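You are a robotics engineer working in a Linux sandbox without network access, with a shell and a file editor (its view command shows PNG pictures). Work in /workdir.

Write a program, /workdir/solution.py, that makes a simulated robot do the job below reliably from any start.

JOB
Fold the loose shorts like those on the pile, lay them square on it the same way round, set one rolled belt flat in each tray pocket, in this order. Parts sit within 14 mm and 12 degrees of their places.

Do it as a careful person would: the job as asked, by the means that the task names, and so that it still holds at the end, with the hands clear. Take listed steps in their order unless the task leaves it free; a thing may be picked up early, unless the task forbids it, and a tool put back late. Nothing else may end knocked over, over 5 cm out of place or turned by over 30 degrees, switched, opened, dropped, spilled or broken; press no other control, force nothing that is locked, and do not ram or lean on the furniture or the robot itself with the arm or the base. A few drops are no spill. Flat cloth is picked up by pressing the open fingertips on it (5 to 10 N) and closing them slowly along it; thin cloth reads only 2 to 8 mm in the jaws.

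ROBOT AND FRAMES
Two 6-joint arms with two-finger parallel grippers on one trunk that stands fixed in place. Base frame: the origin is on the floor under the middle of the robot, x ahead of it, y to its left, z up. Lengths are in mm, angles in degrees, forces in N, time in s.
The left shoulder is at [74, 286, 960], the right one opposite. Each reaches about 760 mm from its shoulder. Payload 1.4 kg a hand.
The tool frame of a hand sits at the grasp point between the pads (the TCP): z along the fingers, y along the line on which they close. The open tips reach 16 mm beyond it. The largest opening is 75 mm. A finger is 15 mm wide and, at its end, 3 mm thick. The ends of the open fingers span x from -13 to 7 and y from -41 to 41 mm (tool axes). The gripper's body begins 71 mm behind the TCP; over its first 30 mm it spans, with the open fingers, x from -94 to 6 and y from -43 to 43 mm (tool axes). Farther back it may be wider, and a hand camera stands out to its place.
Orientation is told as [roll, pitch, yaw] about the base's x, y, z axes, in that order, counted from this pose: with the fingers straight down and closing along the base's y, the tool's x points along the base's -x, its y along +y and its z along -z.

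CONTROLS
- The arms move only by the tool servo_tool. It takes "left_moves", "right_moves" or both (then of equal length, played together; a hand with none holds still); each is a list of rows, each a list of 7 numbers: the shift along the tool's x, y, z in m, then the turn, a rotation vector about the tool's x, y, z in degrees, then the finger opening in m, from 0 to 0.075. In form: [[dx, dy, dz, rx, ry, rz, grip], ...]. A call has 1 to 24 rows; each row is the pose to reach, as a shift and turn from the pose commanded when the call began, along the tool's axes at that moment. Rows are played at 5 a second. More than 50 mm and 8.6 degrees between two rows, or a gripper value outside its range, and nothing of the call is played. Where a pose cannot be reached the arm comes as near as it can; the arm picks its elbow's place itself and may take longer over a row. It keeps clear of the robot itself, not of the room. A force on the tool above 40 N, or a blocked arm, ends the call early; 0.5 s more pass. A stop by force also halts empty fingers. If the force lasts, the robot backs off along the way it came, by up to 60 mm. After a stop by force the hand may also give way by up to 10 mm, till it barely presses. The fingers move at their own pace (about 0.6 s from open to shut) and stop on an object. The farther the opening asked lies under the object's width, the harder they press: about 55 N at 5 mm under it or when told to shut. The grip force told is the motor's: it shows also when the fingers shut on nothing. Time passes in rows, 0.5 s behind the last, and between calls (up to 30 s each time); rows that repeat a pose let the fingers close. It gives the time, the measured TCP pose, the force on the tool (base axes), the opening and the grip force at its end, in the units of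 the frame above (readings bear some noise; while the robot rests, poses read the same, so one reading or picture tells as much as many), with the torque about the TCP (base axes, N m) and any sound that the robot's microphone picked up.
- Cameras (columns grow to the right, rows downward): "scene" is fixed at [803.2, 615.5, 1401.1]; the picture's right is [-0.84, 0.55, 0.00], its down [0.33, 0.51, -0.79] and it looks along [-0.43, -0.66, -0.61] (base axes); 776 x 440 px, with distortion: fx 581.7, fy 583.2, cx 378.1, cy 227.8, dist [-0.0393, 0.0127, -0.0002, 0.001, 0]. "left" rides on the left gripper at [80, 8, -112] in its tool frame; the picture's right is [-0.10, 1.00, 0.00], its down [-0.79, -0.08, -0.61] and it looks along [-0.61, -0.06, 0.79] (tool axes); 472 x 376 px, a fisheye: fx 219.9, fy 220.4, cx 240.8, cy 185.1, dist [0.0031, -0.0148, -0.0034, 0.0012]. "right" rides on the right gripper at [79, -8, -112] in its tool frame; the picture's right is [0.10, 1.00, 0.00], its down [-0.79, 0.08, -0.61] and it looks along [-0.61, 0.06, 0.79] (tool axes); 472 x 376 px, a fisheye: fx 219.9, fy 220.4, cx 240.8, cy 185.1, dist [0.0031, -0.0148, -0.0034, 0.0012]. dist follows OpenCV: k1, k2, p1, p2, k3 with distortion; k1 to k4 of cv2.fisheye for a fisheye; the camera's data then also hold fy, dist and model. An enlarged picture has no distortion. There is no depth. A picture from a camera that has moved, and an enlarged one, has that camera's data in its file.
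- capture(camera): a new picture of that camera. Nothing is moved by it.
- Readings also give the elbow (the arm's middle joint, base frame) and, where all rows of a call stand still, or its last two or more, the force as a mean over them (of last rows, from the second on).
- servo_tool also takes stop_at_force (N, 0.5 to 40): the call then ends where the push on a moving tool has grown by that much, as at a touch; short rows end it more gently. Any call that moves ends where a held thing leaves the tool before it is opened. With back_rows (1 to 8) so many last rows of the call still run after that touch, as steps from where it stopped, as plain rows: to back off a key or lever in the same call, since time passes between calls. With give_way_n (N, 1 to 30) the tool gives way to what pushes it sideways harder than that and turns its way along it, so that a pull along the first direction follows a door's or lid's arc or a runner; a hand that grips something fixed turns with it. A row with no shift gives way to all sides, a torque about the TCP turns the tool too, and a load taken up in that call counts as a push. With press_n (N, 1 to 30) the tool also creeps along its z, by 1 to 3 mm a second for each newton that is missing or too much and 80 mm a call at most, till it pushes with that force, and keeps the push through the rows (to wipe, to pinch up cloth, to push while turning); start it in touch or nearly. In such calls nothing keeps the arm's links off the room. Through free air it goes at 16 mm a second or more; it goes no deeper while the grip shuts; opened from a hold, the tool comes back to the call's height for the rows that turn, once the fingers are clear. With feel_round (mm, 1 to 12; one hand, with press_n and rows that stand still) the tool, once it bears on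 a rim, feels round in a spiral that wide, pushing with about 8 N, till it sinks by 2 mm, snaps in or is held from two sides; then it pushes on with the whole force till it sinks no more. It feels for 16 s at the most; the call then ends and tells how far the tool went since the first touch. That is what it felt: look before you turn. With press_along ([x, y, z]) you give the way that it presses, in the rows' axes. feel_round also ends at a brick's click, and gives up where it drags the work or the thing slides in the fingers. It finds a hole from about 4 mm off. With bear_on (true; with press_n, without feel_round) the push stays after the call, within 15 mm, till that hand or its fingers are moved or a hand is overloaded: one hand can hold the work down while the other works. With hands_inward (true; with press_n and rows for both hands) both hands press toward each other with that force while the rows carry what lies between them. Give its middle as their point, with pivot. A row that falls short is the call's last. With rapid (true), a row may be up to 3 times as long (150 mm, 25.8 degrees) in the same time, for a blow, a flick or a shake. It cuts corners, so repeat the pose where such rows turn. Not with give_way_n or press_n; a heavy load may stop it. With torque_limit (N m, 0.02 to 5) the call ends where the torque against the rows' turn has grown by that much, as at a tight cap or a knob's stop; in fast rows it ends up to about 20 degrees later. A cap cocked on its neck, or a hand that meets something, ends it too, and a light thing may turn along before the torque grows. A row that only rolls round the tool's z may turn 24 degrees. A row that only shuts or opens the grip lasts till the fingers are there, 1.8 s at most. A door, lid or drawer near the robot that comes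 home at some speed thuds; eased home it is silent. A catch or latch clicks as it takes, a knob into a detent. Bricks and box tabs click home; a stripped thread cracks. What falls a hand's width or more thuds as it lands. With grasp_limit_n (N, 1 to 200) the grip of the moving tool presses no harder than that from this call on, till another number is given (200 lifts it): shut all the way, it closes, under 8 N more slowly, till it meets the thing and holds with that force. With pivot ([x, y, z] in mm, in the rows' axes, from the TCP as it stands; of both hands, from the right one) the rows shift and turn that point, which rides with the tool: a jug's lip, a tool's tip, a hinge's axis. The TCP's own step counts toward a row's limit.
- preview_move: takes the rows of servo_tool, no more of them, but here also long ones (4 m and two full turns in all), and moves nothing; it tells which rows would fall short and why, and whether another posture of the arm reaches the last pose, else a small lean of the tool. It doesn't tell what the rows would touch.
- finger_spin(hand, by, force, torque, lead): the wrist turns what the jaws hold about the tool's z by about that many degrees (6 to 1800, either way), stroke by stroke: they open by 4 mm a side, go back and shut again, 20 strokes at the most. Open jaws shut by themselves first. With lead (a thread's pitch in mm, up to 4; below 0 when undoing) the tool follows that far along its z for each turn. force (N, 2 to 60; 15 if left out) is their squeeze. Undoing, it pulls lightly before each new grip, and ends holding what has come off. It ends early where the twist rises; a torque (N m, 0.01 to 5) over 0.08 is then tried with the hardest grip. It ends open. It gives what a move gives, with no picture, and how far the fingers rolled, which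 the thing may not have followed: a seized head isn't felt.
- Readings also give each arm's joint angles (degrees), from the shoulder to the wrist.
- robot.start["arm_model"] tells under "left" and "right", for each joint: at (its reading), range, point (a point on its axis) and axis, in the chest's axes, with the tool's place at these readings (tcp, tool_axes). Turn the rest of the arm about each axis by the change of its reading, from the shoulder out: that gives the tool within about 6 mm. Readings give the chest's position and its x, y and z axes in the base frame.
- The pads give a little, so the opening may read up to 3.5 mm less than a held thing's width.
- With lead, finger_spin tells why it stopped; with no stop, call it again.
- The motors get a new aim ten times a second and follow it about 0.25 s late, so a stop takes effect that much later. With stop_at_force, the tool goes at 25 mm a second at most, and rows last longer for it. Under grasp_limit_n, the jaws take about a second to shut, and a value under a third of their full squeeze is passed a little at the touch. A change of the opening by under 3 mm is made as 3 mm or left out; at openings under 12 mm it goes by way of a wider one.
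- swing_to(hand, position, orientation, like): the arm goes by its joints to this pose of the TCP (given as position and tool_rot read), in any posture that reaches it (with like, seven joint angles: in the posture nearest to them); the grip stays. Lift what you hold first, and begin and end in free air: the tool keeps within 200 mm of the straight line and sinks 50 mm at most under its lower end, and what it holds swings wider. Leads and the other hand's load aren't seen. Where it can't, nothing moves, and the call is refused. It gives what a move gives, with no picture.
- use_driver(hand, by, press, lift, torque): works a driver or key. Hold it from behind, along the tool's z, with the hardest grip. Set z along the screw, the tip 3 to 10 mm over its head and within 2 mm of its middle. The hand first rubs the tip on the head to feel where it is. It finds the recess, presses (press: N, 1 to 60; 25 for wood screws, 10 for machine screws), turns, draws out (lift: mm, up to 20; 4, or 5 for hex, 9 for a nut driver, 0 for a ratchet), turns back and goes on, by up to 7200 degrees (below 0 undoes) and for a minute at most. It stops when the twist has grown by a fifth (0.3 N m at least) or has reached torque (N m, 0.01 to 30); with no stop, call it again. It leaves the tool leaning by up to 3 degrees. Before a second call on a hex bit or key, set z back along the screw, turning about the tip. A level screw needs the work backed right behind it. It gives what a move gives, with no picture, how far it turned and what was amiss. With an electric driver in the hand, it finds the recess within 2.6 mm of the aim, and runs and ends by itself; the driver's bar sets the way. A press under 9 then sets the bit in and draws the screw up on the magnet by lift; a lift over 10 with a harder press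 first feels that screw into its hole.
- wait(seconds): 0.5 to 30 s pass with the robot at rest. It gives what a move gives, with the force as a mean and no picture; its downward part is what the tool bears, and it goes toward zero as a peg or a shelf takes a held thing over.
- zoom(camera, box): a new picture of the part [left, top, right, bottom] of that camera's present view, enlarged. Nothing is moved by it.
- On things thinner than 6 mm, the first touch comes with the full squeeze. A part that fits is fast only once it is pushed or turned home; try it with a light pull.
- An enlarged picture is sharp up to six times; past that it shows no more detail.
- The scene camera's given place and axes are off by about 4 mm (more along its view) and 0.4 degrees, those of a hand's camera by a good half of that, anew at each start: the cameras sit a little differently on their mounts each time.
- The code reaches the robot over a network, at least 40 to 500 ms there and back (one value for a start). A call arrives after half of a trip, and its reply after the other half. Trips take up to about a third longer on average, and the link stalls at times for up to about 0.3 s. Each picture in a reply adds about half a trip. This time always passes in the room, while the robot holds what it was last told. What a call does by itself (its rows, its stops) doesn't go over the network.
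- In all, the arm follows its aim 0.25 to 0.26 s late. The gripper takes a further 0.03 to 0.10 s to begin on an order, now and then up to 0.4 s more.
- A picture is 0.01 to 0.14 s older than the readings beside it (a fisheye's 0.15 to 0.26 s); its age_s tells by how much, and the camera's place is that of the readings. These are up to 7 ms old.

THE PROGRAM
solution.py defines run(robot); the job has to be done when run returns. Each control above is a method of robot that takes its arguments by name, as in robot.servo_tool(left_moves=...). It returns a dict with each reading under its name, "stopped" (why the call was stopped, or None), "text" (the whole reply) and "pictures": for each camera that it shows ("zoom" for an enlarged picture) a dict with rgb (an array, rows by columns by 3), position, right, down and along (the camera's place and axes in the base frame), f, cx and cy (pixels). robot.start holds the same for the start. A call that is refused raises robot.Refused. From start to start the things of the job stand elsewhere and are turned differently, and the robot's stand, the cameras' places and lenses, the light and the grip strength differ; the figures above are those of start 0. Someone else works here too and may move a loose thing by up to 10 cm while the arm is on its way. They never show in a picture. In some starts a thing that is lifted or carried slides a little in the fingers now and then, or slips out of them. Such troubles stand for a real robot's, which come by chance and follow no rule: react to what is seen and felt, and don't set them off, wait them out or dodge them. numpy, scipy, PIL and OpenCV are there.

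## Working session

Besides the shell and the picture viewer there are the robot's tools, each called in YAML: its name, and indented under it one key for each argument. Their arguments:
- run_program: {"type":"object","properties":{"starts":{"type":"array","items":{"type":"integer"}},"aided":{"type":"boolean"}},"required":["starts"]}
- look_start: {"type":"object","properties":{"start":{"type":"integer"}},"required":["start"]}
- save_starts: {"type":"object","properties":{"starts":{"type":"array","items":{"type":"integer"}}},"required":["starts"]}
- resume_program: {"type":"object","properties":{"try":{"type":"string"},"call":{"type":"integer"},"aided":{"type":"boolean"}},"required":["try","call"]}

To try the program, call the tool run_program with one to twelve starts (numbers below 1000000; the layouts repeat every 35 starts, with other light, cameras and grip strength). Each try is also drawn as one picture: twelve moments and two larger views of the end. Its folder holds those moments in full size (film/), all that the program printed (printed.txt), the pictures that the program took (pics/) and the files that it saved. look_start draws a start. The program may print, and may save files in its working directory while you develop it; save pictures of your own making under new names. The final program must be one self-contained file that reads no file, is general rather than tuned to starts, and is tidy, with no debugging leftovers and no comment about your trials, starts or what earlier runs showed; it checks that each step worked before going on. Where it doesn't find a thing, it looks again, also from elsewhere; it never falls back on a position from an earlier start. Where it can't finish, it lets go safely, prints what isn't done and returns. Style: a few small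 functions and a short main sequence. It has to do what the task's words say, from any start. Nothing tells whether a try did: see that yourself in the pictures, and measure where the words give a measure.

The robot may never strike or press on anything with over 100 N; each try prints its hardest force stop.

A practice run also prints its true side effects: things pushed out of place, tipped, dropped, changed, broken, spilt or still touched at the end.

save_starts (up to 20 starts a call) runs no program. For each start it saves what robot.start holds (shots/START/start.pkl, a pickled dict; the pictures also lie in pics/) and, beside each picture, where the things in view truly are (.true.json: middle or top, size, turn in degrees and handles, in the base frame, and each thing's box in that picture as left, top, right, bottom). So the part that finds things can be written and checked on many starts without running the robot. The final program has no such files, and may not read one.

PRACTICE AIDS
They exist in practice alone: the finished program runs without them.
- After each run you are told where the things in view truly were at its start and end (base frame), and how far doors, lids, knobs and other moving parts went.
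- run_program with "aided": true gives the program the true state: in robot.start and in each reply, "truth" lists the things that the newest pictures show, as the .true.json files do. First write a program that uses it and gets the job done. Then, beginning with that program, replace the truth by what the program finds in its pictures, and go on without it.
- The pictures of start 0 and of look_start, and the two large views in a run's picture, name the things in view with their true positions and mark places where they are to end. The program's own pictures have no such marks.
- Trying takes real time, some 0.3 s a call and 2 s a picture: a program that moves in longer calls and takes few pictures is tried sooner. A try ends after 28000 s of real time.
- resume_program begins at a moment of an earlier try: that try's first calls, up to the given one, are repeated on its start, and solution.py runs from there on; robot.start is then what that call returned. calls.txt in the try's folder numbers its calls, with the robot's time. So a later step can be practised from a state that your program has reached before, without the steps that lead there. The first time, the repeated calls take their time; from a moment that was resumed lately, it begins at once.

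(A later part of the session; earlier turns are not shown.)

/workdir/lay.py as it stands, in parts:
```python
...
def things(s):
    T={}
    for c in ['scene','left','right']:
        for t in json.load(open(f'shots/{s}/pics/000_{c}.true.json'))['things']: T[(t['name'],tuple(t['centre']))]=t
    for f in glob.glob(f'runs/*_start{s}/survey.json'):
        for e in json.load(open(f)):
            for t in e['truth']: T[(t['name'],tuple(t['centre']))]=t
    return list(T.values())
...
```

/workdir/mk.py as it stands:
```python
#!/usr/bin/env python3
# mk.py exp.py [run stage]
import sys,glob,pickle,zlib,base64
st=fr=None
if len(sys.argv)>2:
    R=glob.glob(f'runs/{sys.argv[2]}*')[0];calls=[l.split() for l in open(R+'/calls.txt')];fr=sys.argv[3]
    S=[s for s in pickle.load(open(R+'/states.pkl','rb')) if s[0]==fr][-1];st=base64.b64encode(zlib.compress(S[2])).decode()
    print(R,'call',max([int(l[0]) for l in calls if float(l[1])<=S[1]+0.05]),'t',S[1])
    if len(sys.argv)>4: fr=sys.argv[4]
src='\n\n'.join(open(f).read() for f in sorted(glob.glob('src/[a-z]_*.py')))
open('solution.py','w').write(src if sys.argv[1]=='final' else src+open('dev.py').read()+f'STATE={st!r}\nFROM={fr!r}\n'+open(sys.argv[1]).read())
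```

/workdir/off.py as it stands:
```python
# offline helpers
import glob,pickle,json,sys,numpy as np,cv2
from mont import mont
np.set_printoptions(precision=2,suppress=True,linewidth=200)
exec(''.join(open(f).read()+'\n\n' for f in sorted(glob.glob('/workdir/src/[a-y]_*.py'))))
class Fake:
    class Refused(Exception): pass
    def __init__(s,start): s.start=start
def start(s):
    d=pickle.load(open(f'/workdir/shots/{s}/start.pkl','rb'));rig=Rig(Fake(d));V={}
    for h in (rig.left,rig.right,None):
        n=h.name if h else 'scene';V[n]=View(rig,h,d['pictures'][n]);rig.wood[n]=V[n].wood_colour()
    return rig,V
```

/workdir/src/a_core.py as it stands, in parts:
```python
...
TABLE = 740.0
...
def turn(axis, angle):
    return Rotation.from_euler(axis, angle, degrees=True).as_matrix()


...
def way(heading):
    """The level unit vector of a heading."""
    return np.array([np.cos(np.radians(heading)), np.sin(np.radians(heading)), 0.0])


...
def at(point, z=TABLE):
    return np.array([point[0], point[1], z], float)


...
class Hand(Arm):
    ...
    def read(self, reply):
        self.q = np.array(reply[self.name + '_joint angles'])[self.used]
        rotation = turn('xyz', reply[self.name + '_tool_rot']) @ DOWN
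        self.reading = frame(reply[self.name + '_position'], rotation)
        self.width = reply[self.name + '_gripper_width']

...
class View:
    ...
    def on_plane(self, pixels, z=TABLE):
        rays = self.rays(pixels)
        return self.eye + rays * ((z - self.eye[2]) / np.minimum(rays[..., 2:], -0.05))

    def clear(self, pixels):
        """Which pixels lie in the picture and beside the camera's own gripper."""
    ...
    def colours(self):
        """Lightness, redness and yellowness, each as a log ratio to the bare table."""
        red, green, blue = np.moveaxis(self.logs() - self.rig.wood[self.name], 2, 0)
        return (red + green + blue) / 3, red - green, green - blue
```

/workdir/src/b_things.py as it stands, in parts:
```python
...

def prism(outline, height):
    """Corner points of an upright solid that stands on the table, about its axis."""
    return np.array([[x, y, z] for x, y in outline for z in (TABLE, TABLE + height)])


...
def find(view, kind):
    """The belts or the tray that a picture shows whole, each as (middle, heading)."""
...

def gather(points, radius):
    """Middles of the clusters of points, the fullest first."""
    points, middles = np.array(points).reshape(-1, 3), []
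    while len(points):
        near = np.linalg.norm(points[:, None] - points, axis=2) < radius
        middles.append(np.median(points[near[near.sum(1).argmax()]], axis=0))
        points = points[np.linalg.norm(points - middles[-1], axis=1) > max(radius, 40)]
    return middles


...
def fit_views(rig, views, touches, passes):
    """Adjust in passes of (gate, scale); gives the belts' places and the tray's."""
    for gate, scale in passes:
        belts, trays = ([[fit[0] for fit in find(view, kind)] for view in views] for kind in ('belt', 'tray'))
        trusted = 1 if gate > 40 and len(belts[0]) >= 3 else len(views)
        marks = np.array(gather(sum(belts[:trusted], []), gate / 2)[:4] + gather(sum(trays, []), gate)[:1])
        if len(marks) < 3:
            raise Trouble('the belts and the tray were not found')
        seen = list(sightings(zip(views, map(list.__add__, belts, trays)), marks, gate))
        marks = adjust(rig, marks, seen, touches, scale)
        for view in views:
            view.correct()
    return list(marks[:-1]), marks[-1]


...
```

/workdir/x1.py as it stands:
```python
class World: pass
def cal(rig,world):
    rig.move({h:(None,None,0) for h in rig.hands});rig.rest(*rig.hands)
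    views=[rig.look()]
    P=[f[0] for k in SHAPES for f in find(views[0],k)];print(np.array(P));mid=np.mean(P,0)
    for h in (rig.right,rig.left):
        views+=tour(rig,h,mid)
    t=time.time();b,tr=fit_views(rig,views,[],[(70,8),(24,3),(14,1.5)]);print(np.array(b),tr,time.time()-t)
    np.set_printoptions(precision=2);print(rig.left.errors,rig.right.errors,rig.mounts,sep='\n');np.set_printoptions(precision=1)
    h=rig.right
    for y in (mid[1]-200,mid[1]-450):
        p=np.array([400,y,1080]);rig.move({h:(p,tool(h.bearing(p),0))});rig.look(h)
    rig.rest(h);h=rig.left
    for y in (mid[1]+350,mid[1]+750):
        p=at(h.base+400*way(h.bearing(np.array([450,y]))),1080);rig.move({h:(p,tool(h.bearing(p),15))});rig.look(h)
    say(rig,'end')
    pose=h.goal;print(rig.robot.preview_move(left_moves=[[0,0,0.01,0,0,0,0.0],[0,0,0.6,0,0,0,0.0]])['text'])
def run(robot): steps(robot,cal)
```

View /workdir/v/a.png

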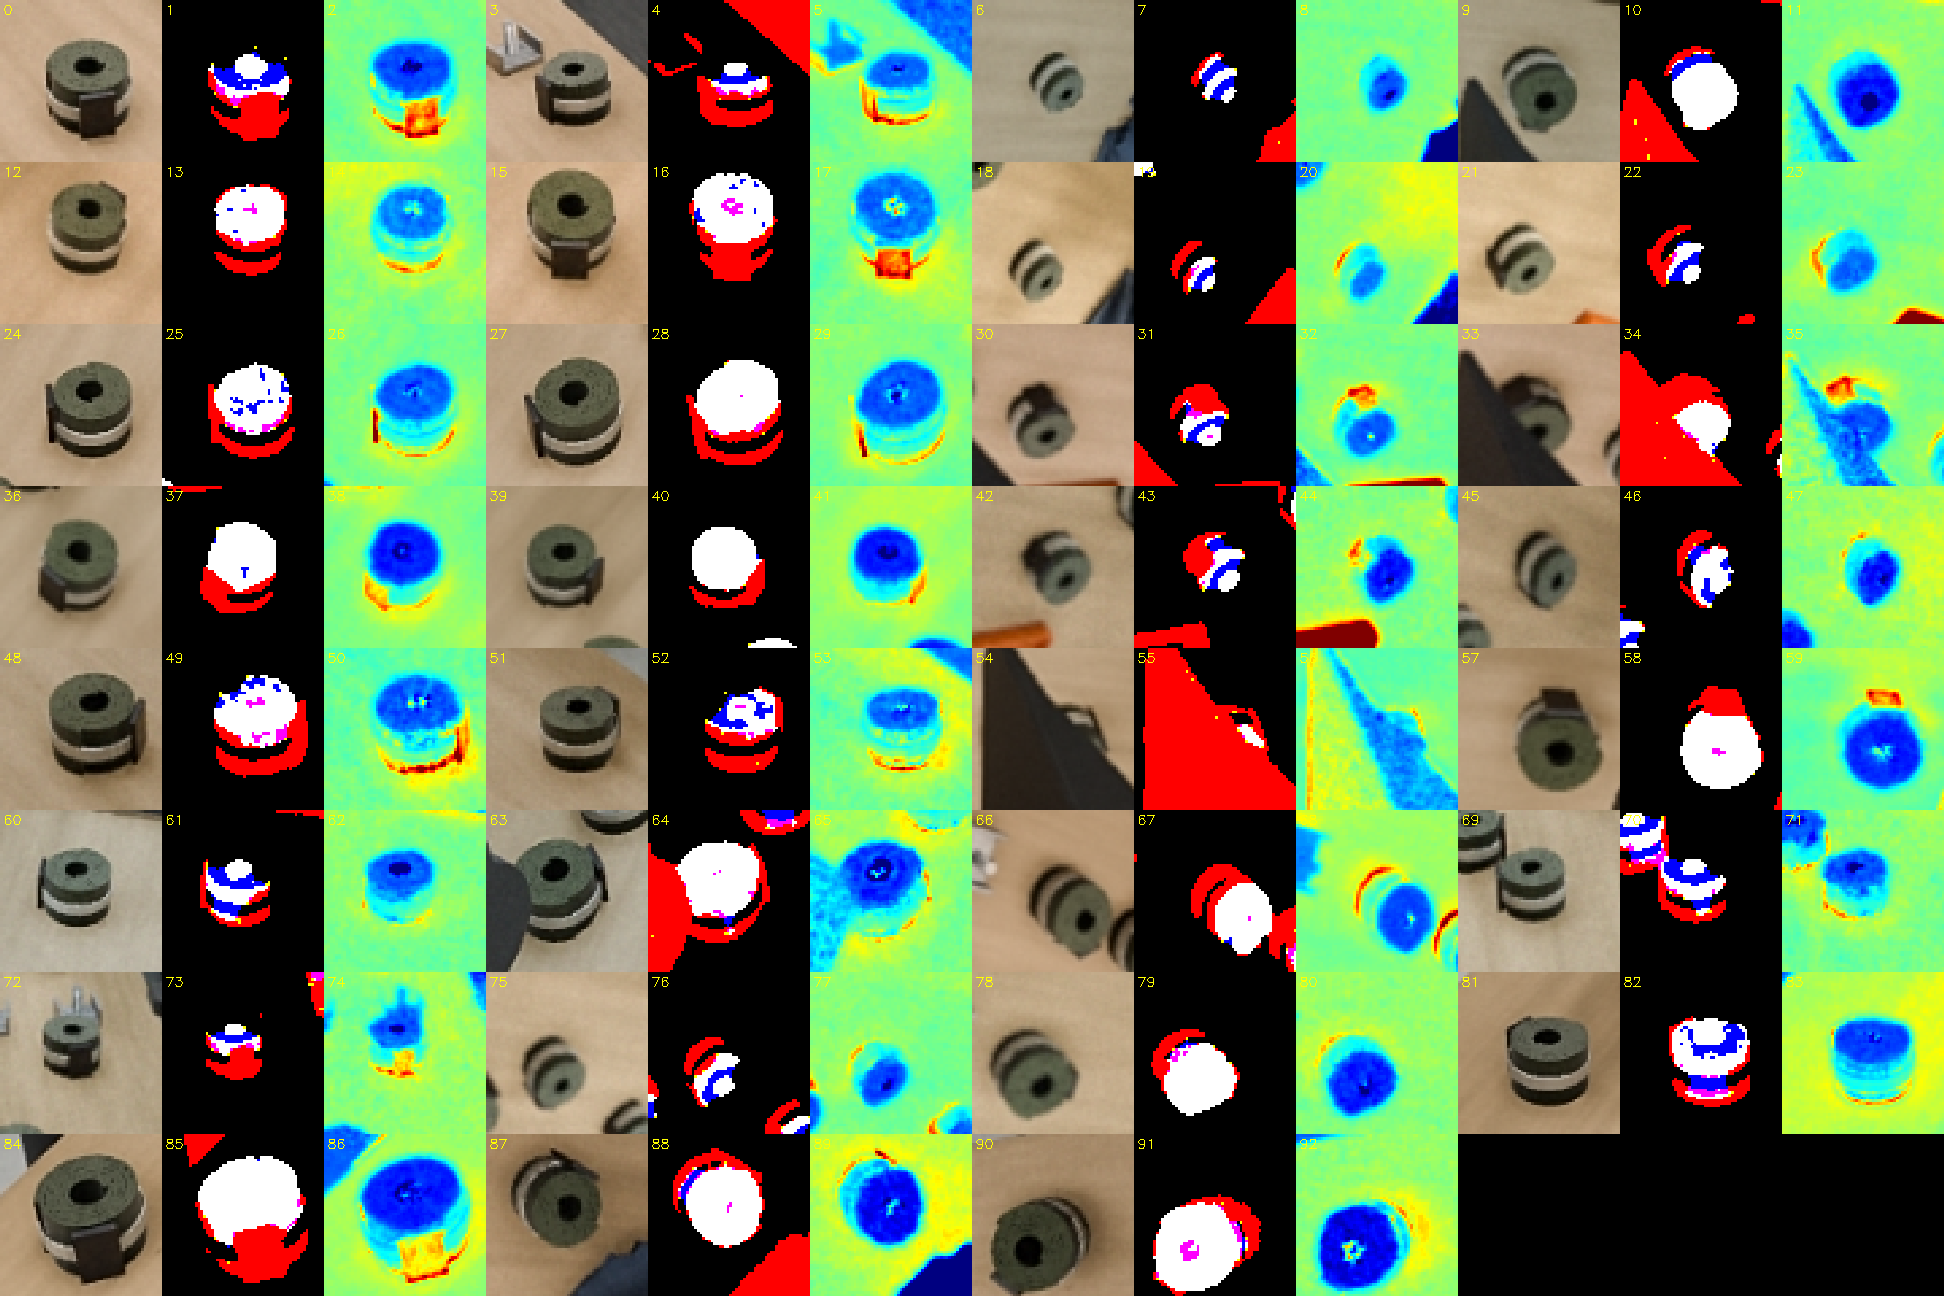

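```bash
cd /workdir/src; python3 - <<'E'
s=open('b_things.py').read()
a=s.index('def prism');b=s.index('def gather')
s=s[:a]+'''BELT_TOP = TABLE + 36
TRAY_BOX = np.array([[x, y, z] for x in (-75, 75) for y in (-75, 75) for z in (TABLE, TABLE + 22)])
COMPASS = np.array([way(a)[:2] for a in range(0, 360, 10)])


class Grid:
    """A map of part of the table: rows run along x, columns along y."""

    def __init__(self, x_range, y_range, cell):
        self.origin, self.cell = np.array([x_range[0], y_range[0]], float), cell
        self.x, self.y = np.meshgrid(np.arange(*x_range, cell), np.arange(*y_range, cell), indexing='ij')

    def sample(self, view, z):
        """The view's colours on a level plane, and where it sees that plane."""
        pixels = view.pixels(np.dstack([self.x, self.y, 0 * self.x + z])).astype(np.float32)
        maps = [cv2.remap(plane.astype(np.float32), pixels, None, cv2.INTER_LINEAR) for plane in view.colours()]
        steep = np.hypot(self.x - view.eye[0], self.y - view.eye[1]) < 2.6 * (view.eye[2] - z)
        return (*maps, view.clear(pixels) & steep)

    def points(self, cells):
        """Table coordinates of (column, row) cells."""
        return np.asarray(cells, float)[..., ::-1] * self.cell + self.origin

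    def cells(self, points):
        return np.round((np.asarray(points)[..., :2] - self.origin) / self.cell)[..., ::-1].astype(np.int32)

    def fill(self, polygon):
        return cv2.fillPoly(np.zeros(self.x.shape, np.uint8), [self.cells(polygon)], 1) > 0

    def clearance(self, free):
        return cv2.distanceTransform(np.pad(free, 1).astype(np.uint8), cv2.DIST_L2, 5)[1:-1, 1:-1] * self.cell


BENCH = Grid((100, 1000), (-900, 1200), 2.0)


def outlines(mask, least=0):
    found = cv2.findContours(mask.astype(np.uint8), cv2.RETR_EXTERNAL, cv2.CHAIN_APPROX_NONE)[0]
    return [contour[:, 0] for contour in found if cv2.contourArea(contour) >= least]


def disc(radius):
    x, y = np.ogrid[-int(radius):int(radius) + 1, -int(radius):int(radius) + 1]
    return (np.hypot(x, y) <= radius + 0.3).astype(np.uint8)


def closed(mask, radius):
    return cv2.morphologyEx(mask.astype(np.uint8), cv2.MORPH_CLOSE, disc(radius)) > 0


def opened(mask, radius):
    return cv2.morphologyEx(mask.astype(np.uint8), cv2.MORPH_OPEN, disc(radius)) > 0


def ring_mean(plane, inner, outer):
    x, y = np.ogrid[-outer:outer + 1, -outer:outer + 1]
    ring = ((np.hypot(x, y) >= inner) & (np.hypot(x, y) <= outer)).astype(np.float32)
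    return cv2.filter2D(plane.astype(np.float32), -1, ring / ring.sum())


def find_belts(view):
    """The tops of the belts that lie flat: olive rings round a dark hole."""
    light, red, yellow, seen = BENCH.sample(view, BELT_TOP)
    olive = (red < -0.07) & (yellow - red > 0.04) & (light < -0.15) & seen
    hole = ring_mean(light, 6, 10) - ring_mean(light, 0, 3)
    rings = (ring_mean(olive, 5, 10) > 0.8) & (ring_mean(olive, 17, 19) < 0.5) & (hole > 0.15)
    count, labels = cv2.connectedComponents(rings.astype(np.uint8))
    tops = []
    for label in range(1, count):
        peak = np.unravel_index(np.where(labels == label, hole, 0).argmax(), hole.shape)
        near = tuple(slice(max(0, i - 4), i + 5) for i in peak)
        weights = np.maximum(hole[near] - hole[peak] / 2, 0)
        tops.append(at([np.average(grid[near], weights=weights) for grid in (BENCH.x, BENCH.y)], BELT_TOP))
    return tops


def fit_tray(view, outline):
    """Middle and heading of a tray whose silhouette is the outline, or None."""
    level = TRAY_BOX[:, 2].mean()
    seen = view.on_plane(outline, level)[:, :2]
    middle, size, angle = cv2.minAreaRect(seen.astype(np.float32))
    if min(size) < 110 or max(size) > 280:
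        return None

    def misses(x):
        rays = TRAY_BOX @ turn('z', x[2]).T * [x[3], x[3], 1] + at(x, 0) - view.eye
        cast = view.eye + rays * (level - view.eye[2]) / rays[:, 2:]
        return (cast[:, :2] @ COMPASS.T).max(0) - (seen @ COMPASS.T).max(0)

    fit = least_squares(misses, [*middle, angle, 1], x_scale=[1, 1, 1, 0.01], loss='soft_l1', max_nfev=15)
    good = abs(fit.x[3] - 1) < 0.18 and np.percentile(abs(fit.fun), 85) < 5
    return (at(fit.x, level), fit.x[2]) if good and 100 < fit.x[0] < 950 else None


def find_trays(view):
    """The tray as [(middle, heading)] if the picture shows it whole."""
    _, red, yellow = view.colours()
    hulls = [cv2.convexHull(outline)[:, 0] for outline in outlines(closed((red > 0.2) & (yellow > -0.05), 2), 200)]
    fits = [fit_tray(view, hull) for hull in hulls if view.clear(hull).all() and view.rays(hull)[:, 2].max() < -0.3]
    return [fit for fit in fits if fit]


'''+s[b:]
s=s.replace("""        belts, trays = ([[fit[0] for fit in find(view, kind)] for view in views] for kind in ('belt', 'tray'))
""","""        belts = [find_belts(view) for view in views]
        trays = [[middle for middle, _ in find_trays(view)] for view in views]
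""")
open('b_things.py','w').write(s)
E
cd ..; cat > t3.py <<'E'
from off import *
from lay import things
import time;t0=time.time()
for s in range(35):
    rig,V=start(s);T=things(s);o=[]
    for k,n in ((find_belts,'rolled belt'),(lambda v:[f[0] for f in find_trays(v)],'orange tray')):
        P=np.array([t['centre'] for t in T if t['name']==n])
        for c in ('scene','right','left'): o.append([int(np.linalg.norm((P-f)[:,:2],axis=1).min()) for f in k(V[c])])
    print(s,o)
print((time.time()-t0)/105)
E
python3 t3.py; sed -i 's/P=\[f\[0\] for k in SHAPES for f in find(views\[0\],k)\]/P=find_belts(views[0])+[f[0] for f in find_trays(views[0])]/' x1.py; ./mk.py x1.py
```

```text
0 [[9, 5, 7, 9], [32, 3], [42, 22, 50], [8], [], []]
1 [[5, 5, 5, 5], [8, 7, 10, 19], [33, 47, 51, 42], [4], [], []]
2 [[6, 10, 6, 9], [8, 11, 11], [6, 7, 16, 15], [9], [], []]
3 [[4, 4, 4, 3], [10, 9], [17, 12, 25], [4], [], []]
4 [[3, 1, 2, 3], [61, 103], [18, 9, 15, 26], [3], [], []]
5 [[6, 7, 8, 7], [14, 13, 13], [43, 34, 26], [], [], []]
6 [[18, 18, 15, 14], [18, 33, 23, 38], [34, 42], [15], [], []]
7 [[5, 5, 5, 34, 35, 6], [12], [47, 84, 43, 83, 24], [6], [], []]
8 [[16, 14, 14, 13], [21, 18, 31], [15, 33, 11, 35], [12], [], []]
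9 [[3, 3, 5, 3], [38, 6, 7, 4, 2], [8, 3, 15, 12], [], [], []]
10 [[3, 3, 5, 36, 3], [18, 8, 17], [10, 8, 8, 15], [], [], []]
11 [[18, 16, 17, 17], [15, 30, 19, 27], [8, 16, 12], [21], [], []]
12 [[5, 5, 5, 5], [13, 13, 13, 22], [10, 13, 13], [6], [], []]
13 [[4, 4, 3, 5], [28, 17], [10, 20, 17, 25], [6], [], []]
14 [[7, 9, 8, 7], [8, 15, 14], [30, 23, 23, 24], [8], [], []]
15 [[18, 22, 11, 19, 14], [12, 17, 18], [17, 15, 30], [17], [], []]
16 [[1032, 6, 6, 7, 7], [16, 10, 31], [19, 32, 18, 25], [6], [], []]
17 [[8, 8, 9, 9], [26, 52, 57], [14, 5, 27, 22], [9], [], []]
18 [[5, 6, 5, 6], [8, 4, 3, 41], [13, 14, 18, 18], [], [], []]
19 [[17, 14, 11, 17], [5, 5, 7], [16, 10, 7, 13], [12], [], []]
20 [[4, 3, 3, 3], [30, 17], [11, 23, 21, 37], [1], [], []]
21 [[8, 9, 9, 11], [10, 12], [30, 16], [10], [], []]
22 [[4, 7, 4, 8], [39, 27], [2, 15, 16], [7], [], []]
23 [[6, 6, 5, 4], [15, 10], [18, 16, 22, 32], [4], [], []]
24 [[1, 2, 1, 32, 2], [17, 6, 11], [6, 8, 28, 11, 11], [1], [], []]
25 [[11, 11, 14, 12], [22, 23, 33], [11, 6], [12], [], []]
26 [[14, 22, 13, 12, 11], [79, 76, 52], [14, 24], [10], [], []]
27 [[8, 9, 9, 11], [21, 29, 34], [4, 4, 10, 14], [5], [], []]
28 [[7, 12, 8, 27, 9], [24, 27, 41], [23, 44, 15, 24], [11], [], []]
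29 [[5, 4, 8, 7], [7, 4, 13], [5, 9, 9], [3], [], []]
30 [[6, 6, 5, 6], [46, 76, 44], [13, 26, 1, 36], [7], [], []]
31 [[934, 8, 8, 9, 9], [7, 6, 10, 6], [21, 18, 48, 27, 14], [8], [], []]
32 [[3, 2, 2, 27, 2, 29], [25, 29], [10, 6], [0], [], []]
33 [[18, 14, 16, 12], [20, 21, 26], [12, 9], [19], [], []]
34 [[9, 7, 9, 7], [6, 9, 7], [23, 20, 28], [10], [], []]
0.156511538369315
```

```bash
cd /workdir; python3 - <<'E'
s=open('src/b_things.py').read()
a=s.index('    hole = ring_mean');b=s.index('def fit_tray')
s=s[:a]+'''    hole = ring_mean(light, 6, 10) - ring_mean(light, 0, 3)
    share = ring_mean(olive, 5, 10)
    scores = np.where((share > 0.8) & (ring_mean(olive, 17, 19) < 0.5) & (hole > 0.15), hole + 4 * share, 0)
    tops = []
    while scores.max() > 0:
        peak = np.unravel_index(scores.argmax(), scores.shape)
        near = tuple(slice(max(0, i - 4), i + 5) for i in peak)
        weights = np.maximum(hole[near] - hole[near].max() / 2, 0)
        tops.append(at([np.average(grid[near], weights=weights) for grid in (BENCH.x, BENCH.y)], BELT_TOP))
        scores[np.hypot(BENCH.x - tops[-1][0], BENCH.y - tops[-1][1]) < 45] = 0
    return tops


'''+s[b:]
open('src/b_things.py','w').write(s)
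E
python3 t3.py | cut -d']' -f1 | tr '\n' ' '; ./mk.py x1.py
```

```text
0 [[7, 5, 9, 9 1 [[5, 5, 5, 5 2 [[10, 6, 9, 6 3 [[4, 4, 4, 3 4 [[1, 2, 3, 3 5 [[8, 7, 6, 7 6 [[15, 18, 14, 18 7 [[6, 5, 5, 5 8 [[13, 14, 16, 14 9 [[3, 5, 3, 3 10 [[3, 5, 3, 3 11 [[16, 17, 17, 18 12 [[5, 5, 5, 5 13 [[3, 4, 4, 5 14 [[8, 7, 7, 9 15 [[14, 18, 22, 19 16 [[6, 7, 6, 7, 1031 17 [[9, 8, 9, 8 18 [[5, 6, 5, 6 19 [[11, 14, 17, 17 20 [[4, 3, 3, 3 21 [[8, 9, 11, 9 22 [[7, 8, 4, 4 23 [[6, 4, 6, 5 24 [[1, 1, 2, 2 25 [[12, 14, 11, 11 26 [[12, 13, 11, 14 27 [[8, 9, 11, 9 28 [[8, 7, 12, 9 29 [[4, 5, 7, 8 30 [[5, 6, 6, 6 31 [[9, 8, 8, 9, 927 32 [[2, 2, 2, 3 33 [[12, 14, 16, 18 34 [[9, 7, 9, 7 0.1677620320093064 
```

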